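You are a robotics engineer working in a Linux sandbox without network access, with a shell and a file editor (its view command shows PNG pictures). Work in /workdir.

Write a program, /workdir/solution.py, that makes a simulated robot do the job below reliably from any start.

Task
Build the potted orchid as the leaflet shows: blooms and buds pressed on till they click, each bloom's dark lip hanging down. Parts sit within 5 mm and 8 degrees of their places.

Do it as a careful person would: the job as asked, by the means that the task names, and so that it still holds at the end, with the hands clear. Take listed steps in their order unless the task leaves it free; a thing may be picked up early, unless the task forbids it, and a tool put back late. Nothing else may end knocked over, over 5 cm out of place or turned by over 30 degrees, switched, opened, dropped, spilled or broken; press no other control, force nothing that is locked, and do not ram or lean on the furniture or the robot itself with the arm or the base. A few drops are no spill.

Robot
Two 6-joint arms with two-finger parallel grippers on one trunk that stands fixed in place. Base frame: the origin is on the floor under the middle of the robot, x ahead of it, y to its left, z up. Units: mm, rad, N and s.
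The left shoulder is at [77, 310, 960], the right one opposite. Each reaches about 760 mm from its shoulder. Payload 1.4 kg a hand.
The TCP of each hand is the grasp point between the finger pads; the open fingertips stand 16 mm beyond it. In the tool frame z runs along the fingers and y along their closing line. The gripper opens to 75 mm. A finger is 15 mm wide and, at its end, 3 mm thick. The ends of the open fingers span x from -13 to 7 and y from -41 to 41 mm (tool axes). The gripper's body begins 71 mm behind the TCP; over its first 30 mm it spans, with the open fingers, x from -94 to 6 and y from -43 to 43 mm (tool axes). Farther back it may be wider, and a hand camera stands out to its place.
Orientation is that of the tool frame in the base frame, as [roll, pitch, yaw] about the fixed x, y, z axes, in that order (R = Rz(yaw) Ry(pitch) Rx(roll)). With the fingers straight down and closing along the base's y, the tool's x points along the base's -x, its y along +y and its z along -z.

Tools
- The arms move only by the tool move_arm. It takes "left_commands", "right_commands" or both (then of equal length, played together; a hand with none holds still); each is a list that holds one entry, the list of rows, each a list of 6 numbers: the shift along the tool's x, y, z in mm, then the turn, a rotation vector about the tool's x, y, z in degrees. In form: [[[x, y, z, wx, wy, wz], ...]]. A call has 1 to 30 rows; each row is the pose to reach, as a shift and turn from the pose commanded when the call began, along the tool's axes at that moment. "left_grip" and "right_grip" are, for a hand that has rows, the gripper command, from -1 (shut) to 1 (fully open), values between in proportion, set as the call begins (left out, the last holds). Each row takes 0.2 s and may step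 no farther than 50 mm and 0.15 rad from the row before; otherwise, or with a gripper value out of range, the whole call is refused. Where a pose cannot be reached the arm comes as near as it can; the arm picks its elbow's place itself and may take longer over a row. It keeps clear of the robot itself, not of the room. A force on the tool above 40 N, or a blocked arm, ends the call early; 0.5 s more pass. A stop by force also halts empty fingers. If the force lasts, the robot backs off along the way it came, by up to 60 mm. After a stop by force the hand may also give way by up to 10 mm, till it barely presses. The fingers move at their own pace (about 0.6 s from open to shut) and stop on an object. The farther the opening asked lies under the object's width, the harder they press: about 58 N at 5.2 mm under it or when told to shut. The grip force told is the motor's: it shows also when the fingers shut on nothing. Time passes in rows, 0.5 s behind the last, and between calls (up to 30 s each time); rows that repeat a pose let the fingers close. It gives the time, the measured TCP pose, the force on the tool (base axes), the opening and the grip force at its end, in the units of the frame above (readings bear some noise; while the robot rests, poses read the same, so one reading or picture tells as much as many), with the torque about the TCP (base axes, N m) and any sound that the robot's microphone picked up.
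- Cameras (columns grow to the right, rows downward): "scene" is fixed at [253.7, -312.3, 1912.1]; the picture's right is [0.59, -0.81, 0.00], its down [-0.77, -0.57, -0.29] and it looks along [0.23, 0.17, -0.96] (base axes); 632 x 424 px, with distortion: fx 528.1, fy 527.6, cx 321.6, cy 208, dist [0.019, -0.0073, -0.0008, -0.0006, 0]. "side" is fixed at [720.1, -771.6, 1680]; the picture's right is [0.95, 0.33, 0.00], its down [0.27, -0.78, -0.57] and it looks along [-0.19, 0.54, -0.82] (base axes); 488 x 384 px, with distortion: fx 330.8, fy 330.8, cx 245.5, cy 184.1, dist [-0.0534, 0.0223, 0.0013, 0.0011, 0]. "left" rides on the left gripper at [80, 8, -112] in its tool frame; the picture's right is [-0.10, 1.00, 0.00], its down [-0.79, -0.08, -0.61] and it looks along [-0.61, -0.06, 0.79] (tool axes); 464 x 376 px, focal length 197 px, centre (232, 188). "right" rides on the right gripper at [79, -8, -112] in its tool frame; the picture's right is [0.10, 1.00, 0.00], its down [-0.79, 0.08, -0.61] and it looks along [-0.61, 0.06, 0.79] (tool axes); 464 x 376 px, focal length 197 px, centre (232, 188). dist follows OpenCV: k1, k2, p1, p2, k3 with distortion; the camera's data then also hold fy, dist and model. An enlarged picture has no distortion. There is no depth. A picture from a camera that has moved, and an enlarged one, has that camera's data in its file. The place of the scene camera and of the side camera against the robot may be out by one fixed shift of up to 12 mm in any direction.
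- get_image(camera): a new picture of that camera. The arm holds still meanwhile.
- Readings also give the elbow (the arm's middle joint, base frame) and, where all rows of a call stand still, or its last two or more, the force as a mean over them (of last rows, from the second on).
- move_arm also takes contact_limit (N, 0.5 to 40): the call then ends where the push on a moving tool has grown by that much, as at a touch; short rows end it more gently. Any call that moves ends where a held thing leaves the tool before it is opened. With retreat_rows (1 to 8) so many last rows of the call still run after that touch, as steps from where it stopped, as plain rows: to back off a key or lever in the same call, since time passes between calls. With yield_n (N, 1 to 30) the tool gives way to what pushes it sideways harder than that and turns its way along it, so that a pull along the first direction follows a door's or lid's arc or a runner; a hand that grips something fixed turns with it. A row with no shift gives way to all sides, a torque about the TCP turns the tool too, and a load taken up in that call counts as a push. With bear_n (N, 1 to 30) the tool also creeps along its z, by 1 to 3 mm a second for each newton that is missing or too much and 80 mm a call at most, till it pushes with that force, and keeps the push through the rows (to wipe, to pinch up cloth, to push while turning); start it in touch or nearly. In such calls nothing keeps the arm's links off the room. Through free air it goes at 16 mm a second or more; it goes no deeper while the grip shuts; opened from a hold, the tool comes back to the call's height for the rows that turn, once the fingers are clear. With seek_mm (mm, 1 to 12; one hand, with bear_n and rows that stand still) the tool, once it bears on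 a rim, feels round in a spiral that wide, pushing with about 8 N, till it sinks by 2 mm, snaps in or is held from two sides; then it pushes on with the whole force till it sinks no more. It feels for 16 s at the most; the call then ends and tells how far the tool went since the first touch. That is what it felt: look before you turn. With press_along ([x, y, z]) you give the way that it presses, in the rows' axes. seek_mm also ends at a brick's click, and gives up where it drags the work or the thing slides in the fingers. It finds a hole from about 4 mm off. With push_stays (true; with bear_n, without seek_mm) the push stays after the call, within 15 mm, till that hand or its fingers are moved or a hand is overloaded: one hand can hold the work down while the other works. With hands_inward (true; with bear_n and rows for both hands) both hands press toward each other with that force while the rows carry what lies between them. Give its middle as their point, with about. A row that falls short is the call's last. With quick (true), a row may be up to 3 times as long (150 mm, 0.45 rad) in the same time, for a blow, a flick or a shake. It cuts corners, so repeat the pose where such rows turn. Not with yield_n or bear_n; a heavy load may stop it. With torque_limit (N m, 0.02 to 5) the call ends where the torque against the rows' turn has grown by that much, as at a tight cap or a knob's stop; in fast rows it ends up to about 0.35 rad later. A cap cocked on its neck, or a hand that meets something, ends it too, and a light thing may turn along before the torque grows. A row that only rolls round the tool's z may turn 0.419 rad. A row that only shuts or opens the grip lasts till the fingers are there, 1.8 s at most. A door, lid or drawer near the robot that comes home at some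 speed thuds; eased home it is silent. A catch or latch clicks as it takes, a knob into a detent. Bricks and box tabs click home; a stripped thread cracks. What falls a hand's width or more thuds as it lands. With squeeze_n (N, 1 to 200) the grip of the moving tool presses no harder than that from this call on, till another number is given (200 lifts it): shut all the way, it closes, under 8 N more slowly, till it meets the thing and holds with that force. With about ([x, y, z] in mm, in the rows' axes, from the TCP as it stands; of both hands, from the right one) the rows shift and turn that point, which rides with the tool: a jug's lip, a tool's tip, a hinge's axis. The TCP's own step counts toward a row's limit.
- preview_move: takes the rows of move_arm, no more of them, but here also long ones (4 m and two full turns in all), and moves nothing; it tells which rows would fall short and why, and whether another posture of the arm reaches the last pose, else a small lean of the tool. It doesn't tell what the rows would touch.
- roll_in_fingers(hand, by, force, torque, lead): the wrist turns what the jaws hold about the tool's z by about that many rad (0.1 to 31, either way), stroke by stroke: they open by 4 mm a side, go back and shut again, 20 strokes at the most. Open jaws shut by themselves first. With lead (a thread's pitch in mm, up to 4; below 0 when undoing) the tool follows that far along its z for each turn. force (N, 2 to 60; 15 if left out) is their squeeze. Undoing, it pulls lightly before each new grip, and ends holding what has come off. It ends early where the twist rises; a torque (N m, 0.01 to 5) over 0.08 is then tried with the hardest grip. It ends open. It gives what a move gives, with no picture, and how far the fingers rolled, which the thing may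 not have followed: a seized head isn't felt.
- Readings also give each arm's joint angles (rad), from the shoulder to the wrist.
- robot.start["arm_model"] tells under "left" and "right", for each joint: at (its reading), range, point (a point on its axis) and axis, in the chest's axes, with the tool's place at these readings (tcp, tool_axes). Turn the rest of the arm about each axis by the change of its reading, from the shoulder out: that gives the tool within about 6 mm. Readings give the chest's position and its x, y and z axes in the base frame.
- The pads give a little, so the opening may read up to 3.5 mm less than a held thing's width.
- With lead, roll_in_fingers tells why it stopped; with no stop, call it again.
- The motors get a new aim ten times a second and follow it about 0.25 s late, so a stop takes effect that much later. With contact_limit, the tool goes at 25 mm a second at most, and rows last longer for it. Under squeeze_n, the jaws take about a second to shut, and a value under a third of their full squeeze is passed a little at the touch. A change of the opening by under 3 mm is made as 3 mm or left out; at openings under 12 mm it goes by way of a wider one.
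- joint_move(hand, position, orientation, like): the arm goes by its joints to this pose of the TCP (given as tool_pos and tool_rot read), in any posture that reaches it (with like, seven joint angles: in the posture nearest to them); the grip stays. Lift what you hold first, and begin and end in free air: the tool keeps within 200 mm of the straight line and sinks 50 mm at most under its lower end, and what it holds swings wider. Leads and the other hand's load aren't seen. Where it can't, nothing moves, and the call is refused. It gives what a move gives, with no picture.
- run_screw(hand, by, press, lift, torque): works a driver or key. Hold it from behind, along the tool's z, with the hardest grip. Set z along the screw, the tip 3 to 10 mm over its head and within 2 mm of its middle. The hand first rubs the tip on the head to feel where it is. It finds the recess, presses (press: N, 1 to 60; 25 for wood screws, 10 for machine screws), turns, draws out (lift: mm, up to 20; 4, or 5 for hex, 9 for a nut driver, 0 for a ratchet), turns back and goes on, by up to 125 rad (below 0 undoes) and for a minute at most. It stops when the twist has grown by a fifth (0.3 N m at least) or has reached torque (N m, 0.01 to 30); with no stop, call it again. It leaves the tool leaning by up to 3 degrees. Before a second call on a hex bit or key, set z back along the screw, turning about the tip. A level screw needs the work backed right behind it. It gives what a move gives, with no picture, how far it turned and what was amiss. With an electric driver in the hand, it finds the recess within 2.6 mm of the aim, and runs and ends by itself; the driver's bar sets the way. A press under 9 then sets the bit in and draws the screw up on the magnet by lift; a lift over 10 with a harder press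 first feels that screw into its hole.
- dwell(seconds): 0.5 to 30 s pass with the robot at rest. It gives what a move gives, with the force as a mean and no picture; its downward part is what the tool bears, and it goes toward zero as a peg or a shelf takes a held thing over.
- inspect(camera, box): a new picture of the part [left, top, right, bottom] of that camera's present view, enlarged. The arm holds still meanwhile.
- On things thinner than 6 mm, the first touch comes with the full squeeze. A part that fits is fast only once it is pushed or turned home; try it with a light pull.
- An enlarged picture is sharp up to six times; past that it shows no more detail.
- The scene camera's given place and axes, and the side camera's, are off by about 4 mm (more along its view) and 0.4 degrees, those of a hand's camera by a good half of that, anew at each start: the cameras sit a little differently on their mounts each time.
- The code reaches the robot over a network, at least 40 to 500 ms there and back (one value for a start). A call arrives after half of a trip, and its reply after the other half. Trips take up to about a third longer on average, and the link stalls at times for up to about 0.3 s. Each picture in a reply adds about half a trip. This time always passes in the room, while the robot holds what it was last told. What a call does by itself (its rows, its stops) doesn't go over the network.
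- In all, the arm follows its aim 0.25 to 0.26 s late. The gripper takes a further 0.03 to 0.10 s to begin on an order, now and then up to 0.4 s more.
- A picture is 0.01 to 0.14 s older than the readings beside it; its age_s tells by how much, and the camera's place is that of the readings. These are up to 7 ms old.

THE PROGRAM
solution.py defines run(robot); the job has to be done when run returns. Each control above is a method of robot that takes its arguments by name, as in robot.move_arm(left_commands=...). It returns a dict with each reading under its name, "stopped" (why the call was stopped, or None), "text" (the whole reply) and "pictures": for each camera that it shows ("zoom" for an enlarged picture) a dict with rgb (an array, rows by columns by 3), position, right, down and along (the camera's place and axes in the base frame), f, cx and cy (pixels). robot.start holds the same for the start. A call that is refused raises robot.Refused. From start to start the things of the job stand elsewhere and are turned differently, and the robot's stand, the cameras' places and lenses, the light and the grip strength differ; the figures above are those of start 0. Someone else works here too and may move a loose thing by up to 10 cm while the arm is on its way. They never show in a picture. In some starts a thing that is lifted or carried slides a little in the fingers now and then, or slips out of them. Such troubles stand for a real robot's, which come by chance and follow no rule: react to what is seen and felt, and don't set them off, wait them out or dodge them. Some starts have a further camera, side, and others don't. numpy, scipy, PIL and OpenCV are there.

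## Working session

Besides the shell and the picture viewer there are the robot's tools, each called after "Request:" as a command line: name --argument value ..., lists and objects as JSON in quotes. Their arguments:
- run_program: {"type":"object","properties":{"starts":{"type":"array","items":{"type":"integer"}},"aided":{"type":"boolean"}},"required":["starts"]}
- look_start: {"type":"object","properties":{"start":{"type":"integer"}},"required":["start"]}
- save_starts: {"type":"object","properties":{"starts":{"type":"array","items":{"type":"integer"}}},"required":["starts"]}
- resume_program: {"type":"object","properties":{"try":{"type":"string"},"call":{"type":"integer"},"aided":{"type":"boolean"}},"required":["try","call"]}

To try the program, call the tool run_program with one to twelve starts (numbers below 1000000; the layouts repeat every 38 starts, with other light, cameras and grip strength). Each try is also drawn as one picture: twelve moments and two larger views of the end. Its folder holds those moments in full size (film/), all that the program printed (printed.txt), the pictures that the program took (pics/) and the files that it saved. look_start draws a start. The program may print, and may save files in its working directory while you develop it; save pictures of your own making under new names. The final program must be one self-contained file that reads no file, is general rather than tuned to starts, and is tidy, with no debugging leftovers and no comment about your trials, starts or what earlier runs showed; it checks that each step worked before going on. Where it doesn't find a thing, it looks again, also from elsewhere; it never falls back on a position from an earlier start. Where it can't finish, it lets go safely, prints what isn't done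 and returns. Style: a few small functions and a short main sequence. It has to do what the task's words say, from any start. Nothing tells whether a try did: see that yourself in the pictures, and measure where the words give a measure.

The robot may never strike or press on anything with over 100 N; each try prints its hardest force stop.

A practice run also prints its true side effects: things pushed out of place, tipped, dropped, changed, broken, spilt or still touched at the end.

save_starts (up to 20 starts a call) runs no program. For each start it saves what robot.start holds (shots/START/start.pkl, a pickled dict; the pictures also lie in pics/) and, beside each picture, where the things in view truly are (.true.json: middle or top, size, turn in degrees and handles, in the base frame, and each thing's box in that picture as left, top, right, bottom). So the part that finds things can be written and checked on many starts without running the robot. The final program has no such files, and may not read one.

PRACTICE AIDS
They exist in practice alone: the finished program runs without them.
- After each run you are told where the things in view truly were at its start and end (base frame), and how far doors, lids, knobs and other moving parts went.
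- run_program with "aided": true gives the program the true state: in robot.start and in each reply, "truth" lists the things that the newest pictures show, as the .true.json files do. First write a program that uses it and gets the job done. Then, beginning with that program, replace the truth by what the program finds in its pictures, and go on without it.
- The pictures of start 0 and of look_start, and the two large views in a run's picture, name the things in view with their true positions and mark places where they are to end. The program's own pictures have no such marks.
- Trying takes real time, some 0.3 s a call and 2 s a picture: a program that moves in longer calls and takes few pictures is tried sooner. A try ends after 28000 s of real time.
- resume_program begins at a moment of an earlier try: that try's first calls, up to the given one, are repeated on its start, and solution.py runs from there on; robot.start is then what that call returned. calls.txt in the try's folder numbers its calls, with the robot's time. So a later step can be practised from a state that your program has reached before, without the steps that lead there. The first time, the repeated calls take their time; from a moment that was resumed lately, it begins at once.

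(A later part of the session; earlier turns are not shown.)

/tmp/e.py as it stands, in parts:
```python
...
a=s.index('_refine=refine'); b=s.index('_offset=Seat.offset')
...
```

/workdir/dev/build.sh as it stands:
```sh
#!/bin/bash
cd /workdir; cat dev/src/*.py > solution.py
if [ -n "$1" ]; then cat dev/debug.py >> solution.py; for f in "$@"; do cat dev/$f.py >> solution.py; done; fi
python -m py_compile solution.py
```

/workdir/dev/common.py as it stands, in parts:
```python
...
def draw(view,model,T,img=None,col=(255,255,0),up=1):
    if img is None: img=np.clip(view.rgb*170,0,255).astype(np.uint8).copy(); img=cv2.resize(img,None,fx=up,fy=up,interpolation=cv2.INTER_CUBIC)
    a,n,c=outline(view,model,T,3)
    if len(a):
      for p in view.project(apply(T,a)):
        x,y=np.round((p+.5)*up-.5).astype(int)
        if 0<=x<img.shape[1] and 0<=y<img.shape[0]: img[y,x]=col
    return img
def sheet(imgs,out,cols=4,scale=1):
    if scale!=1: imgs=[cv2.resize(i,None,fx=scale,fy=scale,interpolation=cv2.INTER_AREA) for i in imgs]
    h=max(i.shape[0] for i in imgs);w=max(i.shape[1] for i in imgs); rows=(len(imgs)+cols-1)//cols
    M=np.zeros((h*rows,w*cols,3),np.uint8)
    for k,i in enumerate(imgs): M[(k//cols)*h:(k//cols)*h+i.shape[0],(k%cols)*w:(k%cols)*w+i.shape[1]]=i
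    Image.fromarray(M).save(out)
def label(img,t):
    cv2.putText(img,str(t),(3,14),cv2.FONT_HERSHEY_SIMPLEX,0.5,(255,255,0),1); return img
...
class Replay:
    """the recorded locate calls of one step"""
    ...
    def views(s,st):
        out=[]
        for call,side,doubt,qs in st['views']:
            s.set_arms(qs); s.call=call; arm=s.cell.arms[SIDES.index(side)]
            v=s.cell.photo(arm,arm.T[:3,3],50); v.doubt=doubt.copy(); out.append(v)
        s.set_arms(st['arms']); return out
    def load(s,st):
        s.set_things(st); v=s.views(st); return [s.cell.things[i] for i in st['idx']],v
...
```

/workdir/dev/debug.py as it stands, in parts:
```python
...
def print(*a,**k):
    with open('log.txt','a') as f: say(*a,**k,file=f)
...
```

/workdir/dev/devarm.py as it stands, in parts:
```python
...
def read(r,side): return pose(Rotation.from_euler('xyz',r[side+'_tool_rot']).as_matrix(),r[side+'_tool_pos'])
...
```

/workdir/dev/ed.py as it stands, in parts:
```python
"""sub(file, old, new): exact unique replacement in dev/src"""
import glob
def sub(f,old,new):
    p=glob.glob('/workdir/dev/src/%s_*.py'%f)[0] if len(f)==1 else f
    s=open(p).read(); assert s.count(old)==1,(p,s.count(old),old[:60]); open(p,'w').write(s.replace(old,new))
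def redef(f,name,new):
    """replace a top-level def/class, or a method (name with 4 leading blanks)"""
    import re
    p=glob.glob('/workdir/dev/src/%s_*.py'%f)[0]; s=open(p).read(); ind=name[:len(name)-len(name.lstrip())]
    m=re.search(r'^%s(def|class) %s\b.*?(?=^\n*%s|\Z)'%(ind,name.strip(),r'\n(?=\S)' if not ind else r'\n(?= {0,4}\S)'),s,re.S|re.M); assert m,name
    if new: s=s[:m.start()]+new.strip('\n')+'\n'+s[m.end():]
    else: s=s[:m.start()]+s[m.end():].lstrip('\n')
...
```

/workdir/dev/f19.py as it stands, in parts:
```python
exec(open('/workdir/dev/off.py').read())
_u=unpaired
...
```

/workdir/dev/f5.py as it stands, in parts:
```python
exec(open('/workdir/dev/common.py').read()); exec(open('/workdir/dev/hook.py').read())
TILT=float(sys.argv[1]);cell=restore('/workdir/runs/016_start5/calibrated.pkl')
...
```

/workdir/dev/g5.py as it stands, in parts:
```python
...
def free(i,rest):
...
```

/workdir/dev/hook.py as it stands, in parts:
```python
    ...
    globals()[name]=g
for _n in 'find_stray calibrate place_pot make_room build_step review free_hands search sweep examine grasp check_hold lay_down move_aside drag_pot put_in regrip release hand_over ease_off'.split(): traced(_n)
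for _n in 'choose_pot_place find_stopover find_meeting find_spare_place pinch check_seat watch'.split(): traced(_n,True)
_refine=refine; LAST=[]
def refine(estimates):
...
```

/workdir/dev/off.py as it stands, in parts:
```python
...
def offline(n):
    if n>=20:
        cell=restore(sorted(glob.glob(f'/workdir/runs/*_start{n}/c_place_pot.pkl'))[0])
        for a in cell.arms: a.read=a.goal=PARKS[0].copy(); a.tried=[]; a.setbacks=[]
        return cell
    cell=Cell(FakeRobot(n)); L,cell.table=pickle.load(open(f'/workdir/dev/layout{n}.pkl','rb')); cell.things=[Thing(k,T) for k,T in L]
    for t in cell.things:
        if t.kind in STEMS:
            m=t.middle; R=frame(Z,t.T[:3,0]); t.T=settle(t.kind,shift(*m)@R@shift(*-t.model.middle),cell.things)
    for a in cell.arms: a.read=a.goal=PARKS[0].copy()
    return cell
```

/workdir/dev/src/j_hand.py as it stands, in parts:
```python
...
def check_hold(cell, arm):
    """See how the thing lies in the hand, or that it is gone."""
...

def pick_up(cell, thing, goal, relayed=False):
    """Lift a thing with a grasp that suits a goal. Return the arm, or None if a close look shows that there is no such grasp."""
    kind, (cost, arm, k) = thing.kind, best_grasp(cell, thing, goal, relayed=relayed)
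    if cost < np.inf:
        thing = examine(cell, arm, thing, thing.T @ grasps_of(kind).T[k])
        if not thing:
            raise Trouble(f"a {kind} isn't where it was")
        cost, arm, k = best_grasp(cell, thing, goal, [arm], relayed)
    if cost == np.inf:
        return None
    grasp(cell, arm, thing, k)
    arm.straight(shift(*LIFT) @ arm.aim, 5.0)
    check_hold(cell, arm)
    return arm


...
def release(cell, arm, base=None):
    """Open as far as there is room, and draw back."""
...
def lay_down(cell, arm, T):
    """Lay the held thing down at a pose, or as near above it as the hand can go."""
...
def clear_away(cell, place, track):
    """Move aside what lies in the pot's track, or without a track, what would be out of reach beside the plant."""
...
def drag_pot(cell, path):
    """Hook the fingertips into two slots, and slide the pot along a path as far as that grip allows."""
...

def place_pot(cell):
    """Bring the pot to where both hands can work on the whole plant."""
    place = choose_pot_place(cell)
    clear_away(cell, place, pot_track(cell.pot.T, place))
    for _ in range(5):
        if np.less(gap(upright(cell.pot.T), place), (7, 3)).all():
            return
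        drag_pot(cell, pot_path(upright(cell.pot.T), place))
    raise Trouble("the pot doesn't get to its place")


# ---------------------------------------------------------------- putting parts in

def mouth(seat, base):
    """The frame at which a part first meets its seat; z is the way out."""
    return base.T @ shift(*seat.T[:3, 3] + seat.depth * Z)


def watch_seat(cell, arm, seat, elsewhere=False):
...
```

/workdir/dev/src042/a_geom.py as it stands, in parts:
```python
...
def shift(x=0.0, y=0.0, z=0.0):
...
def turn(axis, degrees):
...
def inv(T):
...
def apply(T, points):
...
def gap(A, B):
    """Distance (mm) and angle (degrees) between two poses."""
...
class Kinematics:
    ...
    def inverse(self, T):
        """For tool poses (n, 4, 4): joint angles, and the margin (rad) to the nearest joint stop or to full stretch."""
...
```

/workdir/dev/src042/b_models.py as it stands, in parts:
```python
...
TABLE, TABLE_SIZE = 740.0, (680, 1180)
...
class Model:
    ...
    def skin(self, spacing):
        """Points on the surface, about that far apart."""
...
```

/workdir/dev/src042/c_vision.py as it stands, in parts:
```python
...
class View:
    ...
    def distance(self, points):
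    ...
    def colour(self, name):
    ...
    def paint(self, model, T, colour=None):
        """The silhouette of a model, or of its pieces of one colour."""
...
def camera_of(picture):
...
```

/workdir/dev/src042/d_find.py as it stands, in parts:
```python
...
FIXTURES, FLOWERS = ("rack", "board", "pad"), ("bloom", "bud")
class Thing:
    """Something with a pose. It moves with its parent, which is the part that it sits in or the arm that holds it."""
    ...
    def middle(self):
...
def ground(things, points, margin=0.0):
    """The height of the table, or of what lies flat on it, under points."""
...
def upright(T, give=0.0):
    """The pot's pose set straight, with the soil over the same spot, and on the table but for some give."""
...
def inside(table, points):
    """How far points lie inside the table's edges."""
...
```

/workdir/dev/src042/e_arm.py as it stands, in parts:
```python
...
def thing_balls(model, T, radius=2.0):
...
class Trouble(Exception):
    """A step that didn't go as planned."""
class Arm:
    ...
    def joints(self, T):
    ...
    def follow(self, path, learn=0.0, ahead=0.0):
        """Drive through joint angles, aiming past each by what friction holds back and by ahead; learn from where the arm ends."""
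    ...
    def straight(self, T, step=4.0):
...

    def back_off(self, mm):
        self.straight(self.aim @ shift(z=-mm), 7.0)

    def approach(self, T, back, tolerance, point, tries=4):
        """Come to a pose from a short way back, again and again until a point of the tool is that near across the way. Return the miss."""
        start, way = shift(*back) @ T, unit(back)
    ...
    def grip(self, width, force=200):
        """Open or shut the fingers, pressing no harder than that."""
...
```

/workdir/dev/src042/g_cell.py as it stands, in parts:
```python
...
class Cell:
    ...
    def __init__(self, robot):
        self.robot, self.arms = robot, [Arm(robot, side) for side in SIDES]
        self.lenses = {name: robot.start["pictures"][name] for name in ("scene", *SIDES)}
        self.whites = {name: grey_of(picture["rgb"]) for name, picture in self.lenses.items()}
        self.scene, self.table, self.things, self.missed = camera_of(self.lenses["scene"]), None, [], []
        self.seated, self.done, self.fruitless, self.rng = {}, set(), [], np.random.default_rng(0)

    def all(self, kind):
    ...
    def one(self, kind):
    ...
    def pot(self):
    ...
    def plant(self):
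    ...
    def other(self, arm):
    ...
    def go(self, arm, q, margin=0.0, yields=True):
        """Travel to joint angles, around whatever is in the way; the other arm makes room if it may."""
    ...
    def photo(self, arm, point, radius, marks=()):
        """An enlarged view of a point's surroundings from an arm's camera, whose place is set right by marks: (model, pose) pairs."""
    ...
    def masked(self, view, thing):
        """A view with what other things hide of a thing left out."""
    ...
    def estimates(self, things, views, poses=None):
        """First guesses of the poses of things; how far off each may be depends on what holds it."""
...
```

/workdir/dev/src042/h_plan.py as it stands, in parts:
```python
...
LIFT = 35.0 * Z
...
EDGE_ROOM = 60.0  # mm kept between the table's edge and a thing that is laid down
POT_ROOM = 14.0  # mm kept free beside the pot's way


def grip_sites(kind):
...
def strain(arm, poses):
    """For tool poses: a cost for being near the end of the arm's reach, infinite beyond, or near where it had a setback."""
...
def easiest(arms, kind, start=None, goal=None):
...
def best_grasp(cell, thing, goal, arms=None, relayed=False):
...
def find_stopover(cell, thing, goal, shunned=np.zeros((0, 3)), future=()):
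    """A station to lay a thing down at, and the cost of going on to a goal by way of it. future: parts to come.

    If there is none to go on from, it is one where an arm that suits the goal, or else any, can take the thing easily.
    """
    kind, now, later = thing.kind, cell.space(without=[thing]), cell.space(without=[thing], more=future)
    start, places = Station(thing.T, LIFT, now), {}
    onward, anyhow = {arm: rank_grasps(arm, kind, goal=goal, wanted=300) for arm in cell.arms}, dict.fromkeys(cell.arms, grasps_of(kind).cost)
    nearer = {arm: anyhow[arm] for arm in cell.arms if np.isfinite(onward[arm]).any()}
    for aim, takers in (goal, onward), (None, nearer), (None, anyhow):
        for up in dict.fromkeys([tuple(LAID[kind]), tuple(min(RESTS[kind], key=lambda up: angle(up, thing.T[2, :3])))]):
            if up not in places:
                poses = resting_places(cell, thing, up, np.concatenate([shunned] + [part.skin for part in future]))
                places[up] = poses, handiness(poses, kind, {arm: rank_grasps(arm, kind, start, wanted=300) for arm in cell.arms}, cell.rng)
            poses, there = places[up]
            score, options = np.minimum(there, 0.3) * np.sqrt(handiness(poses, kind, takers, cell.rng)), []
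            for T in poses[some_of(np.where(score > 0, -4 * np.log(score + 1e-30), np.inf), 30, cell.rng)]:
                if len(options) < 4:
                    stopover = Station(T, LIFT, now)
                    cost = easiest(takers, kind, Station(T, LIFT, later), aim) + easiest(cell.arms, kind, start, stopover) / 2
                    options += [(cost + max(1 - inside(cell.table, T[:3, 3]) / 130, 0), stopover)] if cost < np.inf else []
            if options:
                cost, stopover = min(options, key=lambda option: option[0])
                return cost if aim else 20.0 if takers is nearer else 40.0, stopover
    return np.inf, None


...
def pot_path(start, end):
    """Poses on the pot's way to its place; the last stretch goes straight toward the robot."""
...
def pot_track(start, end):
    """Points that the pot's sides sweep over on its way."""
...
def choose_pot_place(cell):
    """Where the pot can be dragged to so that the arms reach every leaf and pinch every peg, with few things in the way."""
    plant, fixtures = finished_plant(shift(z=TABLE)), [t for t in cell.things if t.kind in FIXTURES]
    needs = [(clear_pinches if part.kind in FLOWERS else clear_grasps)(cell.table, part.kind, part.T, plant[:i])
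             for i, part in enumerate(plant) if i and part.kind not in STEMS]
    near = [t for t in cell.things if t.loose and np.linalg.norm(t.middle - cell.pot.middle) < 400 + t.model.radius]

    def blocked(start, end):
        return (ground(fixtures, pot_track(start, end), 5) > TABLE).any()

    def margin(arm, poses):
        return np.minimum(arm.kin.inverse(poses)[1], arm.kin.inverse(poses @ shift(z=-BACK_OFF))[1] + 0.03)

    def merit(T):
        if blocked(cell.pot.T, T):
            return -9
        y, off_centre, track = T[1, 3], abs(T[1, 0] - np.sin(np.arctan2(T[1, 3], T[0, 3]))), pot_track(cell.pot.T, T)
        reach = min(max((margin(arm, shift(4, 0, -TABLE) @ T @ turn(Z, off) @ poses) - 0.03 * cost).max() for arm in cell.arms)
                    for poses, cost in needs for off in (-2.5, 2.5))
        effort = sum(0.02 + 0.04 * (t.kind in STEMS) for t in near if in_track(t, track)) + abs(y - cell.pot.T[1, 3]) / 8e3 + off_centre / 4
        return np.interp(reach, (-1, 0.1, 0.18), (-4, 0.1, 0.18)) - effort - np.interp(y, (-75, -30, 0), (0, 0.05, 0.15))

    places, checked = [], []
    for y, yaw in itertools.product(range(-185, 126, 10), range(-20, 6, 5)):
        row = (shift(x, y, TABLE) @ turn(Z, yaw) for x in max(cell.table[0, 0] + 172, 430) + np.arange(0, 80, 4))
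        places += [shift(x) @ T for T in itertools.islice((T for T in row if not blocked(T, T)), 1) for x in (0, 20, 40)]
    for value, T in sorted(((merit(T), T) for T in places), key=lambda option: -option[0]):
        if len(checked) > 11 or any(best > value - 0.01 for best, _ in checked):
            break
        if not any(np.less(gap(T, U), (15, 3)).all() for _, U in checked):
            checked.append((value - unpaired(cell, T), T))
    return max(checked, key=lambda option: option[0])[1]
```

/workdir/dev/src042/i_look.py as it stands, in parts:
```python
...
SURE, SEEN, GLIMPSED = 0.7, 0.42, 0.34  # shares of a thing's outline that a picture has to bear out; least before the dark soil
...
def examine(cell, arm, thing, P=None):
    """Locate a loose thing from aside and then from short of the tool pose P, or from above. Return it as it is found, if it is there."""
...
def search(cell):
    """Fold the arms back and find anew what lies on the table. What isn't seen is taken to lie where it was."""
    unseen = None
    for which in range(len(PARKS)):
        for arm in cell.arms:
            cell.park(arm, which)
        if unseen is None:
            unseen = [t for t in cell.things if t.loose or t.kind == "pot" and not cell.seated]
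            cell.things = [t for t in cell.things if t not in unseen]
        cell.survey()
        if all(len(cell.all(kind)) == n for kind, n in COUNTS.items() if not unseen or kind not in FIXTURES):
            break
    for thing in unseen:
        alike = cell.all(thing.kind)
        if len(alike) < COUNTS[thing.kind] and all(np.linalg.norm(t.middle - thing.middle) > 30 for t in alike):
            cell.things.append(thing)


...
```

```bash
cd /workdir; sed -n 80,140p dev/common.py; cat dev/states.py; sed -n 150,316p dev/src/c_vision.py
```

```text
    def set_arms(s,qs):
        for a,(read,way,width) in zip(s.cell.arms,qs): a.read,a.way,a.width=read,way,width
    def views(s,st):
        out=[]
        for call,side,doubt,qs in st['views']:
            s.set_arms(qs); s.call=call; arm=s.cell.arms[SIDES.index(side)]
            v=s.cell.photo(arm,arm.T[:3,3],50); v.doubt=doubt.copy(); out.append(v)
        s.set_arms(st['arms']); return out
    def load(s,st):
        s.set_things(st); v=s.views(st); return [s.cell.things[i] for i in st['idx']],v
def ov(estimates,h=300,txt=''):
    ims=[overlay(estimates,j) for j in range(len(estimates[0].views))]
    im=np.concatenate([cv2.resize(i,(i.shape[1]*h//i.shape[0],h),interpolation=cv2.INTER_AREA) for i in ims],1)
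    cv2.putText(im,txt,(3,h-6),0,0.5,(255,255,255),1); return im

# ---- record the inputs of every locate for offline tests
import sys
STATES=[]
_photo=Cell.photo
def _ph(s,arm,point,radius,marks=()):
    v=_photo(s,arm,point,radius,marks); v.call=R[0].n; v.side=arm and arm.side; v.qs=[(a.read.copy(),a.way.copy(),a.width) for a in s.arms]; return v
Cell.photo=_ph
def record(cell,things,views):
    up=lambda t: t.parent.side if isinstance(t.parent,Arm) else cell.things.index(t.parent) if t.parent in cell.things else None
    f=sys._getframe(); names=[]; seat=None
    while f:
        names.append(f.f_code.co_name); seat=seat or (f.f_locals.get('seat') if isinstance(f.f_locals.get('seat'),Seat) else None); f=f.f_back
    STATES.append(dict(n=R[0].n,things=[(t.kind,t.local.copy(),up(t),t.clicked) for t in cell.things],idx=[cell.things.index(t) for t in things],
        views=[(v.call,v.side,v.doubt.copy(),v.qs) for v in views],arms=[(a.read.copy(),a.way.copy(),a.width) for a in cell.arms],seat=seat and SEATS.index(seat),
        seated={SEATS.index(s):cell.things.index(t) for s,t in cell.seated.items()},stack=[n for n in names if n not in('g','locate','record','look','guarded','attempt','run')]))
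    return STATES[-1]
        at = np.arange(spacing / 2, run[-1], max(spacing, run[-1] / 6000))
        if len(at):
            k = np.searchsorted(run, at) - 1
            local = model.vertices[a[k]] + (model.vertices[b[k]] - model.vertices[a[k]]) * ((at - run[k]) / (run[k + 1] - run[k]))[:, None]
            point, normal = view.project(apply(T, local)), unit(step[k, ::-1] * [1, -1])
            ahead = np.minimum(sample(view.depth, point + 3 * normal), sample(view.depth, point - 3 * normal))
            keep = (sample(view.paint(model, T, colour), point + 2.2 * normal, 1) == 0) & (ahead > view.distance(apply(T, local)) - 2)
            for other in covers.get(colour, ()):
                keep &= sample(view.paint(model, T, other), point - 2 * normal) == 0
            cells = np.round(np.c_[point / spacing * 1.4, normal * 0.8]) @ [1e6, 1e2, 10, 1]
            keep = np.flatnonzero(keep)[np.unique(cells[keep], return_index=True)[1]]
            found.append((local[keep], normal[keep], np.full(len(keep), colour)))
    return [np.concatenate(v) for v in zip(*found)]


def find_edges(view, points, normals, colours, reach):
    """How far along each normal the colour really ends (pixels), and how clearly."""
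    steps = np.arange(-reach - 4, reach + 5, dtype=float)
    lines = view.project(points)[:, None] + normals[:, None] * steps[:, None]
    value = np.zeros(lines.shape[:2], np.float32)
    for name in set(colours):
        value[colours == name] = sample(view.colour(name), lines[colours == name])
    drop = (value[:, :-8] + value[:, 1:-7] + value[:, 2:-6] - value[:, 6:-2] - value[:, 7:-1] - value[:, 8:]) / 3
    drop += 0.5 * (value[:, 3:-5] - value[:, 5:-3])
    blind = sample(view.depth, lines) < view.distance(points)[:, None] - 2
    drop[blind[:, :-8] | blind[:, 8:]] = 0
    best = np.argmax(drop * (1 - 0.4 * (steps[4:-4] / reach) ** 2), 1)
    rows = np.arange(len(points))
    near = best[:, None] + np.arange(9)
    rgb = sample(view.rgb, lines[rows[:, None], near])
    slope = np.maximum(np.einsum("nkc,nc->nk", np.diff(rgb, axis=1), rgb[:, 7] - rgb[:, 1]), 0) ** 2
    middle = slope @ (np.arange(8) - 3.5) / (slope.sum(1) + 1e-12)
    return steps[4:-4][best] + middle, drop[rows, best]


class Estimate:
    """The pose of a model as some views show it.

    prior is the information matrix of the first guess, in the model's frame. The guess moves along with the estimate base, if any.
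    """

    def __init__(self, model, T, prior, views, base=None):
        self.model, self.T, self.prior, self.views, self.base = model, T, prior, views, base
        self.first = inv(base.T) @ T if base else T
        self.share, self.covariance = 0.0, inv(prior)

    @property
    def guess(self):
        return self.base.T @ self.first if self.base else self.first


class Edges:
    """The edges of one estimate in one view, as terms of a least-squares fit."""

    def __init__(self, estimate, view, reach):
        self.estimate, self.view, self.reach = estimate, view, reach
        self.local, self.normal, colour = outline(view, estimate.model, estimate.T)
        if len(self.local):
            points = apply(estimate.T, self.local)
            offset, clear = find_edges(view, points, self.normal, colour, reach)
            self.target, self.clear = np.sum(view.project(points) * self.normal, 1) + offset, clear > 0.3

    def terms(self):
        """Information and pull for the model's and the camera's twist, with the outline free to swell a little."""
        view, T = self.view, self.estimate.T
        M = inv(view.camera) @ T
        c = apply(M, self.local)
        miss = self.target - np.sum(view.project(apply(T, self.local)) * self.normal, 1)
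        slope = np.c_[self.normal, -np.sum(self.normal * c[:, :2], 1) / c[:, 2]] * (view.f / c[:, 2:])
        own = slope @ M[:3, :3]
        jac = np.c_[own, np.cross(self.local, own), -slope, -np.cross(c, slope), miss, np.ones(len(c))]
        weight = self.clear / (1 + (miss / max(self.reach / 3, 1.0)) ** 2) ** 2 * EDGE_WEIGHT
        self.hits = self.clear & (np.abs(miss) < np.maximum(1.5, 0.5 * view.f / c[:, 2]))
        A = jac.T @ (jac * weight[:, None])
        A = A[:13, :13] - np.outer(A[13, :13], A[13, :13]) / (A[13, 13] + 4)
        return A[:12, :12], A[:12, 12]


def fit(estimates, reaches, moved=None):
    """Move the estimates onto their edges. All have the same views, each masked its own way; a base comes first. The cameras may shift a little."""
    cameras = [view.camera for view in estimates[0].views]
    for estimate in estimates:
        estimate.views = [copy.copy(view) for view in estimate.views]
        for view, camera in zip(estimate.views, moved or cameras):
            view.camera = camera
    prior = block_diag(*[e.prior for e in estimates], *[np.diag(view.doubt ** -2.0) for view in estimates[0].views])
    links = np.eye(len(prior))
    for i, estimate in enumerate(estimates):
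        if estimate.base:
            links[6 * i:6 * i + 6, :6] = -adjoint(inv(estimate.first))
    for reach in reaches:
        edges = {(i, j + len(estimates)): Edges(e, view, reach) for i, e in enumerate(estimates) for j, view in enumerate(e.views)}
        edges = {key: edge for key, edge in edges.items() if len(edge.local) >= 6}
        for _ in range(3):
            back = [inv(e.T) @ e.guess for e in estimates] + [inv(v.camera) @ C for v, C in zip(estimates[0].views, cameras)]
            information, pull = links.T @ prior @ links, links.T @ prior @ np.concatenate([twist(T) for T in back])
            for (i, j), edge in edges.items():
                rows = np.r_[6 * i:6 * i + 6, 6 * j:6 * j + 6]
                A, b = edge.terms()
                information[np.ix_(rows, rows)] += A
                pull[rows] += b
            steps = [untwist(v) for v in np.linalg.solve(information, pull).reshape(-1, 6)]
            for estimate, step in zip(estimates, steps):
                estimate.T = estimate.T @ step
                for view, move in zip(estimate.views, steps[len(estimates):]):
                    view.camera = view.camera @ move
    for i, estimate in enumerate(estimates):
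        hits = np.concatenate([edge.hits for key, edge in edges.items() if key[0] == i] + [np.zeros(6)])
        estimate.each = [(edge.hits.sum(), len(edge.hits)) for key, edge in edges.items() if key[0] == i]
        estimate.share, estimate.covariance = hits.mean(), inv(information)[6 * i:6 * i + 6, 6 * i:6 * i + 6]
    return estimates


def leeway(T, mm, degrees, about=(0, 0, 0)):
    """Information matrix, in the frame T, of a point of it known to mm and a turn known to degrees (base axes)."""
    to_base = np.kron(np.eye(2), T[:3, :3])
    to_base[:3, 3:] = T[:3, :3] @ np.cross(np.eye(3), about).T
    sigma = np.r_[np.broadcast_to(mm, 3), np.radians(np.broadcast_to(degrees, 3))]
    return to_base.T @ np.diag(sigma ** -2.0) @ to_base


def slide(view, model, T, reach_mm, twists=(0,)):
    """The pose whose silhouette matches best among those shifted across the line of sight and turned about it."""
    middle = apply(T, model.middle)
    sight, scale = unit(middle - view.camera[:3, 3]), view.scale(middle)
    k = min(1.0, 1.2 / scale)
    pad = int(reach_mm * scale * k) + 2

    def small(image):
        return cv2.resize(image.astype(np.float32), None, fx=k, fy=k, interpolation=cv2.INTER_AREA)

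    seen = {c: cv2.copyMakeBorder(small(np.where(view.depth < view.distance(middle), 0, view.colour(c) - 0.3)), pad, pad, pad, pad, cv2.BORDER_CONSTANT, value=0)
            for c in model.colours}
    far = np.hypot(*np.mgrid[-pad:pad + 1, -pad:pad + 1]) / pad
    best = (-np.inf, T)
    for degrees in twists:
        U = shift(*middle) @ turn(sight, degrees) @ shift(*-middle) @ T
        total = 0
        for c in model.colours:
            mask = small(view.paint(model, U, c))
            ring = cv2.dilate(mask, np.ones((5, 5), np.uint8)) - mask
            total = total + cv2.matchTemplate(seen[c], mask - 0.5 * ring, cv2.TM_CCORR) / np.sqrt(mask.sum() + 20)
        total = total * (1 - 0.2 * far ** 2)
        row, col = np.unravel_index(np.argmax(total), total.shape)
        if total[row, col] > best[0]:
            ray = view.ray(view.project(middle) + (np.array([col, row]) - pad) / k)
            eye, swing = view.camera[:3, 3], np.cross(sight, ray)
            best = (total[row, col], shift(*eye) @ untwist(np.r_[0, 0, 0, swing]) @ shift(*-eye) @ U)
    return best[1]


def sighted_shift(view, parts, reach=20):
    """How far to the right and down (mm) some (model, pose) pairs about a view's focus are seen from where they should be."""
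    radius = min(view.shape[1] / 2 / view.scale(view.focus), 90)
    seen, stencil = view.crop(view.focus, radius, 1.3), view.crop(view.focus, radius + reach, 1.3)
    pieces = [(apply(T, model.vertices[piece]), colour) for model, T in parts for piece, colour in model.pieces]
    names, labels = [None, *COLOURS], np.zeros(stencil.shape, np.uint8)
    for points, colour in sorted(pieces, key=lambda piece: -view.distance(piece[0]).mean()):
        if view.distance(points).min() > 30:
            pixels = np.round(np.clip(stencil.project(points), -4000, 4000) * 16).astype(np.int32)
            cv2.fillConvexPoly(labels, cv2.convexHull(pixels), names.index(colour) if colour in names else 0, shift=4)
    blind, places = grow(seen.hidden.astype(np.uint8), 3) > 0, np.indices(np.subtract(stencil.shape, seen.shape) + 1)[::-1].T
    shifts, score = (stencil.project(view.focus) - seen.project(view.focus) - places) / stencil.scale(view.focus), 10.0
    for i in np.unique(labels[labels > 0]):
        edges = np.where(blind, 0, seen.colour(names[i]) - cv2.GaussianBlur(seen.colour(names[i]), (0, 0), 4))
        score += cv2.matchTemplate((labels == i).astype(np.float32), edges, cv2.TM_CCORR).T
    return shifts.reshape(-1, 2)[np.argmax(score * (1 - 0.3 * np.sum(shifts ** 2, 2) / reach ** 2))]
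```

```bash
cd /workdir; export OMP_NUM_THREADS=1 OPENBLAS_NUM_THREADS=1; sed -n 18,112p dev/src/c_vision.py
cat > dev/f27.py <<'EOF'
exec(open('/workdir/dev/common.py').read())
ims=[]
for d in sorted(glob.glob('/workdir/runs/04[12]_start*')):
    if not os.path.exists(d+'/states.pkl'): continue
    rp=Replay(d.split('/')[-1],-1); prev=None
    for st in rp.states:
        k,T,up,_=st['things'][st['idx'][0]]
        if 'leaf' in k and st['stack'][:2]==['check_hold','pick_up'] and st['n']!=prev:
            prev=st['n']; (leaf,),views=rp.load(st); cell=rp.cell; rack=cell.one('rack')
            foot=leaf.T[:3,3]-LIFT
            if ground([rack],foot[None])[0]<foot[2]+8: continue
            view=cell.masked(views[0],rack); out=[]
            for T in rack.T,shift(*LIFT)@rack.T:
                m=(view.paint(rack.model,T,'wood')>0)&(view.depth>view.distance(rack.middle)-10)
                out.append(((view.colour('wood')[m]-0.5).sum(),m.sum()))
            es=[refine(cell.estimates([rack],views,[T]))[0] for T in (rack.T,shift(*LIFT)@rack.T)]
            print(d[-11:],st['n'],'%.0f/%d %.0f/%d'%(*out[0],*out[1]),'diff %.0f'%(out[1][0]-out[0][0]),*['share %.2f dz %.0f;'%(e.share,apply(e.T@inv(rack.T),foot)[2]-foot[2]) for e in es],flush=True)
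            im=draw(view,rack.model,rack.T); draw(view,rack.model,shift(*LIFT)@rack.T,im,(255,0,0)); ims.append(label(cv2.resize(im,(320,260)),d[-9:]+' %d'%st['n']))
sheet(ims,'/tmp/rack.png',5)
EOF
python dev/f27.py
```

```text
        self.shape = self.rgb.shape[:2]
        self.depth = np.full(self.shape, FAR, np.float32)
        self.maps, self.blur, self.focus = {}, 1.0, None

    @property
    def hidden(self):
        return self.depth < FAR

    def project(self, points):
        c = apply(inv(self.camera), points)
        return c[..., :2] / np.maximum(c[..., 2:], 5.0) * self.f + self.centre

    def ray(self, pixels):
        p = (np.asarray(pixels, float) - self.centre) / self.f
        return unit(np.concatenate([p, np.ones_like(p[..., :1])], -1)) @ self.camera[:3, :3].T

    def at_height(self, pixels, z):
        ray, eye = self.ray(pixels), self.camera[:3, 3]
        return eye + ray * ((z - eye[2]) / ray[..., 2:])

    def distance(self, points):
        return np.maximum((points - self.camera[:3, 3]) @ self.camera[:3, 2], 20.0)

    def scale(self, point):
        """Pixels per mm at a point."""
        return self.f / self.distance(point)

    def colour(self, name):
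        if name not in self.maps:
            r, g, b = cv2.split(cv2.GaussianBlur(self.rgb, (0, 0), self.blur))
            self.maps[name] = np.clip(COLOURS[name](r, g, b), 0, 1).astype(np.float32)
        return self.maps[name]

    def copy(self):
        twin = copy.copy(self)
        twin.depth = self.depth.copy()
        return twin

    def crop(self, point, radius, density=np.inf):
        """The surroundings of a point, at no more than that many pixels per mm."""
        k = min(1.0, density / self.scale(point))
        half = int(radius * self.scale(point)) + 1
        corner = np.round(self.project(point)).astype(int) - half
        move, size = np.float32(np.c_[np.eye(2), -corner]), (2 * half, 2 * half)
        part, n = copy.copy(self), max(int(2 * half * k), 4)
        part.rgb = cv2.resize(cv2.warpAffine(self.rgb, move, size), (n, n), interpolation=cv2.INTER_AREA)
        part.depth = cv2.resize(cv2.warpAffine(self.depth, move, size, flags=cv2.INTER_NEAREST), (n, n), interpolation=cv2.INTER_NEAREST)
        part.f, part.centre = self.f * n / size[0], (self.centre - corner + 0.5) * n / size[0] - 0.5
        part.shape, part.maps, part.blur = (n, n), {}, max(self.blur * k, 0.3)
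        return part

    def paint(self, model, T, colour=None):
        """The silhouette of a model, or of its pieces of one colour."""
        image = np.zeros(self.shape, np.uint8)
        pixels = np.round(np.clip(self.project(apply(T, model.vertices)), -4000, 4000) * 16).astype(np.int32)
        for piece, name in model.pieces:
            if colour in (None, name):
                cv2.fillConvexPoly(image, cv2.convexHull(pixels[piece]), 1, shift=4)
        return image

    def hide(self, model, T, border=3):
        """Leave out all that a model's silhouette covers."""
        self.depth[grow(self.paint(model, T), border) > 0] = 0

    def cover(self, points, spacing):
        """Leave out what lies behind a surface, given as points that far apart."""
        pixels, distance = np.round(self.project(points)).astype(int), self.distance(points)
        inside = (pixels >= 0).all(1) & (pixels < self.shape[::-1]).all(1) & (distance > 30)
        if inside.any():
            layer = np.full(self.shape, FAR, np.float32)
            np.minimum.at(layer, (pixels[inside, 1], pixels[inside, 0]), distance[inside])
            size = 2 * int(0.8 * spacing * self.f / np.median(distance[inside])) + 3
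            self.depth = np.minimum(self.depth, cv2.erode(layer, np.ones((size, size))))

    def cover_balls(self, balls):
        layer = np.full(self.shape, FAR, np.float32)
        for ball in balls[np.argsort(-self.distance(balls[:, :3]))]:
            distance, pixel = self.distance(ball[:3]), np.clip(self.project(ball[:3]), -9000, 9000)
            if distance > 20 + ball[3]:
                cv2.circle(layer, pixel.astype(int).tolist(), int(ball[3] * self.f / distance) + 1, distance - ball[3], -1)
        self.depth = np.minimum(self.depth, layer)


def camera_of(picture):
    return pose(Rotation.from_matrix(np.c_[picture["right"], picture["down"], picture["along"]]).as_matrix(), picture["position"])


def grow(mask, pixels):
    return cv2.dilate(mask, np.ones((2 * int(pixels) + 1,) * 2, np.uint8))


def grey_of(rgb):
    """The colour that this camera gives to grey things."""
    x = rgb[::4, ::4].reshape(-1, 3).astype(float)
    x = x[x.sum(1) > np.percentile(x.sum(1), 45)]
/041_start0 76 12046/33458 -17612/37742 diff -29658 share 0.87 dz -2; share 0.01 dz 34;
/041_start0 95 11982/29190 -7501/26735 diff -19483 share 0.84 dz -4; share 0.03 dz 36;
/041_start0 201 8187/21095 -12813/28757 diff -21000 share 0.92 dz -3; share 0.00 dz 35;
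/041_start1 71 21852/48060 4385/61293 diff -17467 share 0.93 dz -2; share 0.01 dz 35;
041_start14 72 24655/55882 -4112/51553 diff -28768 share 0.93 dz -3; share 0.02 dz 35;
041_start14 161 8780/19679 -10253/25240 diff -19033 share 0.88 dz -2; share 0.03 dz 45;
041_start14 252 15230/37412 -15388/40883 diff -30618 share 0.88 dz 0; share 0.03 dz 38;
/041_start6 152 19399/40586 4937/36799 diff -14463 share 0.94 dz -4; share 0.02 dz 36;
042_start20 74 22437/51379 -5526/47561 diff -27962 share 0.85 dz -2; share 0.03 dz 39;
042_start20 203 8295/21984 -9502/19926 diff -17797 share 0.89 dz -2; share 0.12 dz 32;
042_start21 73 3408/19312 -24080/48441 diff -27488 share 0.84 dz -3; share 0.01 dz 36;
042_start21 226 6410/17524 -11254/22548 diff -17664 share 0.82 dz -3; share 0.02 dz 38;
042_start22 71 11934/27747 3724/45093 diff -8210 share 0.91 dz 0; share 0.00 dz 35;
042_start22 423 19325/41250 9668/62966 diff -9658 share 0.94 dz 0; share 0.06 dz 37;
042_start23 75 3221/16029 -12150/46878 diff -15371 share 0.90 dz -3; share 0.00 dz 35;
042_start23 155 3052/15290 5299/24287 diff 2247 share 0.30 dz -0; share 0.85 dz 39;
```

```bash
cd /workdir; export OMP_NUM_THREADS=1 OPENBLAS_NUM_THREADS=1; sed -n 20,75p dev/src/d_find.py; grep -n "def find_things" -A42 dev/src/d_find.py
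```

```text
class Thing:
    """Something with a pose. It moves with its parent, which is the part that it sits in or the arm that holds it."""

    def __init__(self, kind, local, parent=None):
        self.kind, self.model, self.local, self.parent, self.clicked = kind, MODELS[kind], local, parent, False

    @property
    def T(self):
        return self.parent.T @ self.local if self.parent else self.local

    @T.setter
    def T(self, T):
        self.local = inv(self.parent.T) @ T if self.parent else T

    def attach(self, parent):
        T, self.parent = self.T, parent
        self.T = T

    @property
    def loose(self):
        return self.kind in RESTS and self.parent is None

    @property
    def middle(self):
        return apply(self.T, self.model.middle)

    @property
    def skin(self):
        return apply(self.T, self.model.skin(self.model.spacing))


def level(up, yaw=0.0):
    """The turn that brings a thing's own direction up to the vertical."""
    up = unit(up)
    return turn(Z, yaw) @ (turn(np.cross(up, Z), angle(up, Z)) if up[2] > -0.9999 else turn(Y, 180))


def ground(things, points, margin=0.0):
    """The height of the table, or of what lies flat on it, under points."""
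    height = np.full(points.shape[:-1], TABLE)
    for thing in things:
        if thing.kind in FIXTURES:
            size, local = thing.model.vertices.max(0), apply(inv(thing.T), points)
            over = (np.abs(local[..., 0]) < size[0] + margin) & (np.abs(local[..., 1]) < size[1] + margin)
            height[over] = np.maximum(height[over], TABLE + size[2])
    return height


def settle(kind, T, things):
    """The pose lowered or raised until the thing rests on what is under it."""
    points = apply(T, MODELS[kind].vertices)
    if kind == "pot" or kind in FIXTURES:
        return shift(z=TABLE - T[2, 3]) @ T
    if "leaf" in kind and T[2, 2] > 0.975 and T[0, 0] > 0.9 and ground(things, T[None, :3, 3])[0] > TABLE + 14:
175:def find_things(view, things, table):
176-    """Add what is missing from a list of things."""
177-    for thing in things:
178-        if thing.kind not in FIXTURES:
179-            view.hide(thing.model, thing.T, (15 if thing.kind == "leaflet" or thing.parent else 3) * view.scale(thing.middle))
180-    bare = view.copy()
181-    bare.depth[grow(np.uint8(view.colour("leaf") + view.colour("petal") > 0.4), 2) > 0] = 0
182-    for colour in SEARCH:
183-        find_colour(bare if colour == "wood" else view, colour, things, table)
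184-
185-
186-def inside(table, points):
187-    """How far points lie inside the table's edges."""
188-    return np.minimum(points[..., :2] - table[0], table[1] - points[..., :2]).min(-1)
189-
190-
191-def find_table(view):
192-    """The table's corners (least and greatest x and y): a light top of known size that stands square to the robot."""
193-    xs, ys = np.arange(150.0, 800, 2), np.arange(-760.0, 760, 2)
194-    pixels = view.project(box(xs, ys, [TABLE])).reshape(len(xs), len(ys), 2)
195-    grey = np.ma.masked_invalid(np.log(sample(cv2.GaussianBlur(view.rgb.mean(2), (0, 0), 1.5), pixels, np.nan) + 0.05))
196-    rise = np.ma.median((grey[4:] - grey[:-4])[:150, 150:-150], axis=1).filled(0)
197-    row = np.flatnonzero(rise >= min(0.3, 0.8 * rise.max()))[-1] + 1
198-    across = np.abs(np.ma.median((grey[:, 4:] - grey[:, :-4])[row + 10:], axis=0).filled(0))
199-    across = cv2.blur(across[None], (7, 1))[0]
200-    column = (across[:-TABLE_SIZE[1] // 2] + across[TABLE_SIZE[1] // 2:]).argmax() + 2
201-    return np.array([xs[row], ys[column]]) + [(0, 0), TABLE_SIZE]
202-
203-
204-def find_leaflet(view):
205-    """The leaflet's pose, by its fine print on a light ground."""
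206-    part = view.crop(np.array([800, 0, 850.0]), 520, 0.9)
207-    grey = part.rgb.mean(2)
208-    paper = cv2.morphologyEx(grey, cv2.MORPH_CLOSE, np.ones((7, 7)))
209-    plain = np.ptp(part.rgb, axis=2) < 0.25 * paper
210-    ink = ((paper - grey > 0.1 * paper) & (paper > 0.7) & plain & ~part.hidden).astype(np.float32)
211-    printed = cv2.morphologyEx(ink, cv2.MORPH_CLOSE, np.ones((45, 45)))
212-    evidence = cv2.GaussianBlur(np.where(part.hidden, 0, 2 * printed - 0.6).astype(np.float32), (0, 0), 4)
213-    face = np.array([(0.504 * h, y, 0.864 * h) for h in np.linspace(14, 283, 11) for y in np.linspace(-196, 196, 15)])
214-    best = np.array([780, 0, 0.0])
215-    for spans in ((240, 260, 48), (30, 36, 8), (8, 8, 2)):
216-        trials = best + box(*[np.linspace(-s, s, 15) for s in spans])
217-        turned = face[:, 0] + 1j * face[:, 1]
```

```bash
cd /workdir; export OMP_NUM_THREADS=1 OPENBLAS_NUM_THREADS=1
cat > /tmp/e2.py <<'EOF'
import sys; sys.path.insert(0,'/workdir/dev')
from ed import *
# shove
sub('h','''POT_ROOM = 14.0  # mm kept free beside the pot's way
''','''POT_ROOM = 14.0  # mm kept free beside the pot's way
SHOVE = 40.0  # mm by which the pot may push the rack ahead of it, on a table that stands far off
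''')
sub('h','''    near = [t for t in cell.things if t.loose and np.linalg.norm(t.middle - cell.pot.middle) < 400 + t.model.radius]

    def blocked(start, end):
        return (ground(fixtures, pot_track(start, end), 5) > TABLE).any()
''','''    near = [t for t in cell.things if t.loose and np.linalg.norm(t.middle - cell.pot.middle) < 400 + t.model.radius]
    shoved = [Thing(t.kind, shift(-SHOVE * (t.kind == "rack")) @ t.T) for t in fixtures]

    def blocked(start, end, by=fixtures):
        return (ground(by, pot_track(start, end), 5) > TABLE).any()
''')
sub('h','''        if blocked(cell.pot.T, T):
            return -9
''','''        if blocked(cell.pot.T, T, shoved):
            return -9
''')
sub('h','''        return np.interp(reach, (-1, 0.1, 0.18), (-4, 0.1, 0.18)) - effort - np.interp(y, (-75, -30, 0), (0, 0.05, 0.15))
''','''        effort += 0.12 * blocked(cell.pot.T, T) + np.interp(y, (-75, -30, 0), (0, 0.05, 0.15))
        return np.interp(reach, (-1, 0.1, 0.18), (-4, 0.1, 0.18)) - effort
''')
sub('h','''        places += [shift(x) @ T for T in itertools.islice((T for T in row if not blocked(T, T)), 1) for x in (0, 20, 40)]
''','''        for T in itertools.islice((T for T in row if not blocked(T, T)), 1):
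            places += [shift(x) @ T for x in (-SHOVE, 0, 20, 40) if x >= 0 or T[0, 3] > 500]
''')
redef('j','place_pot','''
def place_pot(cell):
    """Bring the pot to where both hands can work on the whole plant."""
    if cell.place is None:
        cell.place = choose_pot_place(cell)
    track = pot_track(cell.pot.T, cell.place)
    shoved = [rack for rack in cell.all("rack") if (ground([rack], track) > TABLE).any()]
    ahead = [points[ground(shoved, points) == TABLE] for points in (rack.skin - SHOVE * X for rack in shoved)]
    clear_away(cell, cell.place, np.concatenate([track, *ahead]))
    for _ in range(7):
        if np.less(gap(upright(cell.pot.T), cell.place), (7, 3)).all():
            break
        drag_pot(cell, pot_path(upright(cell.pot.T), cell.place))
    else:
        raise Trouble("the pot doesn't get to its place")
    if shoved:
        search(cell)
''')
sub('g','''self.scene, self.table, self.things, self.missed = camera_of(self.lenses["scene"]), None, [], []''',
 '''self.scene, self.table, self.place, self.things, self.missed = camera_of(self.lenses["scene"]), None, None, [], []''')
sub('i','''t.loose or t.kind == "pot" and not cell.seated]''','''t.loose or t.kind in ("pot", "rack") and not cell.seated]''')
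# back off
sub('e','''    def back_off(self, mm):
        self.straight(self.aim @ shift(z=-mm), 7.0)
''','''    def back_off(self, mm):
        """Draw back along the fingers, as far as the joints allow."""
        qs, margin = self.kin.inverse(self.aim @ np.array([shift(z=-back) for back in np.linspace(0, mm, 7)]))
        self.follow(qs[:np.r_[margin[1:] > 0.005, False].argmin() + 1])
''')
# stopover for a relay
sub('h','''    If there is none to go on from, it is one where an arm that suits the goal, or else any, can take the thing easily.
''','''    If there is none to go on from, it is one where the thing is easy to take: for an arm that suits the goal or, if that arm
    is no use where it lies now, for the other one, which can hand it over; or else for any.
''')
sub('h','''    nearer = {arm: anyhow[arm] for arm in cell.arms if np.isfinite(onward[arm]).any()}
''','''    suited = [arm for arm in cell.arms if np.isfinite(onward[arm]).any()]
    relayed = kind not in FLOWERS and not future and any(easiest([arm], kind, start) < np.inf for arm in suited)
    nearer = {cell.other(arm) if relayed else arm: anyhow[arm] for arm in suited}
''')
# lift
sub('j','''def pick_up(cell, thing, goal, relayed=False):''','''def comes_along(cell, arm, rack, foot):
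    """Whether the rack has come up with a leaf that was lifted from a place in it."""
    views = [cell.photo(arm, foot, 110)]
    found = max((refine(cell.estimates([rack], views, [T]))[0] for T in (rack.T, shift(*LIFT) @ rack.T)), key=lambda e: e.share)
    return found.share > GLIMPSED and apply(found.T @ inv(rack.T), foot)[2] > foot[2] + 12


def lift(cell, arm):
    """Lift what a hand has grasped. A leaf that is wedged in the rack is lowered again and rocked free."""
    start, foot, t = arm.aim, arm.held.T[:3, 3], np.linspace(0, 1, 60)
    racks = [rack for rack in cell.all("rack") if "leaf" in arm.held.kind and ground([rack], foot[None])[0] > foot[2] + 8]
    for degrees in 0, 3, 4.5, 6:
        if degrees:
            rocked = [shift(*foot + (12 + 16 * s) * Z) @ turn(X, degrees * np.sin(6 * np.pi * s)) @ turn(Y, degrees * np.sin(10 * np.pi * s)) for s in t]
            arm.follow(arm.joints(np.array(rocked) @ shift(*-foot - 12 * Z) @ start))
        arm.straight(shift(*LIFT) @ start, 5.0)
        if not any(comes_along(cell, arm, rack, foot) for rack in racks):
            return
        arm.straight(start)
    release(cell, arm)
    raise Trouble("a leaf is wedged in the rack")


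def pick_up(cell, thing, goal, relayed=False):''')
sub('j','''    arm.straight(shift(*LIFT) @ arm.aim, 5.0)
    check_hold(cell, arm)
    return arm
''','''    lift(cell, arm)
    check_hold(cell, arm)
    return arm
''')
# rake
redef('j','move_aside','''
def rake(cell, thing):
    """Draw a thing that no hand can grasp toward the robot, with the shut fingertips pressed on its top."""
    points, space, options = apply(thing.T, thing.model.skin(2)), cell.space(without=[thing]), []
    around = points[np.linalg.norm((points - thing.middle)[:, :2], axis=1) < cKDTree(points[:, :2]).query(thing.middle[:2])[0] + 6]
    top = around[around[:, 2].argmax()]
    for arm, aside, tilt, roll in itertools.product(cell.arms, (0, 20, -20, 40, -40), range(30, 75, 6), (0, 90, -90)):
        heading = turn(Z, np.degrees(np.arctan2(*(top - arm.kin.points[0])[1::-1])))
        P, way = shift(*top) @ heading @ turn(Y, 180 - tilt) @ turn(Z, roll) @ shift(z=-12), -(heading @ turn(Z, aside))[:3, 0]
        poses = np.array([shift(*way * mm) @ P for mm in (0, 20, 40, 60)])
        room = space.room(arm, poses, 0, thing_balls(thing.model, inv(P) @ shift(z=8) @ thing.T), 12).min()
        if room > 3 and inside(cell.table, top + 60 * way) > EDGE_ROOM:
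            options.append((strain(arm, P) - room / 12 + abs(aside) / 60, arm, P, way))
    if not options:
        raise Trouble(f"no hand gets hold of a {thing.kind}")
    _, arm, P, way = min(options, key=lambda option: option[0])
    arm.grip(0)
    cell.go(arm, arm.joints(shift(z=25) @ P))
    for pose_ in shift(z=-8) @ P, shift(*60 * way - 8 * Z) @ P, shift(*60 * way + 30 * Z) @ P:
        arm.straight(pose_, 3.0)
    search(cell)


def move_aside(cell, thing, stopover):
    """Lay a thing down at a stopover. If none was found, look closely at how it lies, and rake it in if it can't be grasped."""
    if stopover is None:
        found = examine(cell, cell.nearer(thing.middle), thing)
        if not found:
            raise Trouble(f"a {thing.kind} isn't where it was")
        if best_grasp(cell, found, None)[0] == np.inf:
            rake(cell, found)
    elif arm := pick_up(cell, thing, stopover):
        lay_down(cell, arm, stopover.poses[0])
''')
sub('/workdir/dev/off.py','''a.tried=[]; a.setbacks=[]
''','''a.tried=[]; a.setbacks=[]
        cell.place=None
''')
sub('/workdir/dev/hook.py',"release hand_over ease_off'","release hand_over ease_off rake lift'")
sub('/workdir/dev/hook.py',"check_seat watch'","check_seat watch comes_along'")
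EOF
python /tmp/e2.py; dev/build.sh
(python dev/f19.py 21 0 > /tmp/a.txt 2>&1 &) ; python dev/f19.py 20 1 > /tmp/b.txt 2>&1; sleep 20; cat /tmp/a.txt /tmp/b.txt
```

```text
    [ 528.03 -115.  ] -5 unpaired 0.104 value -0.046 15s
    [ 528.03 -125.  ] -10 unpaired 0.076 value -0.057 18s
    [532.03 -95.  ] -5 unpaired 0.065 value -0.077 17s
    [528.03 -75.  ] 0 unpaired 0.088 value -0.108 11s
21 392.0275543440533 [ 528.03 -125.  ] -10 7s 103s
    [516.07 -65.  ] 0 unpaired 0.083 value 0.024 12s
    [ 524.07 -125.  ] -10 unpaired 0.078 value -0.001 17s
    [ 524.07 -145.  ] -10 unpaired 0.089 value -0.003 14s
    [ 524.07 -105.  ] -10 unpaired 0.108 value -0.004 17s
    [484.07 -85.  ] -10 unpaired 0.005 value -0.013 16s
20 344.072399991892 [484.07 -85.  ] -10 7s 121s
    [524. -85.] -5 unpaired 0.061 value 0.065 19s
    [528. -85.] -10 unpaired 0.032 value 0.057 15s
    [520. -75.] 0 unpaired 0.086 value 0.048 11s
    [520. -55.] 0 unpaired 0.053 value 0.044 12s
    [524. -65.] -5 unpaired 0.064 value 0.039 19s
1 344.0 [528. -85.] -10 0s 116s
```

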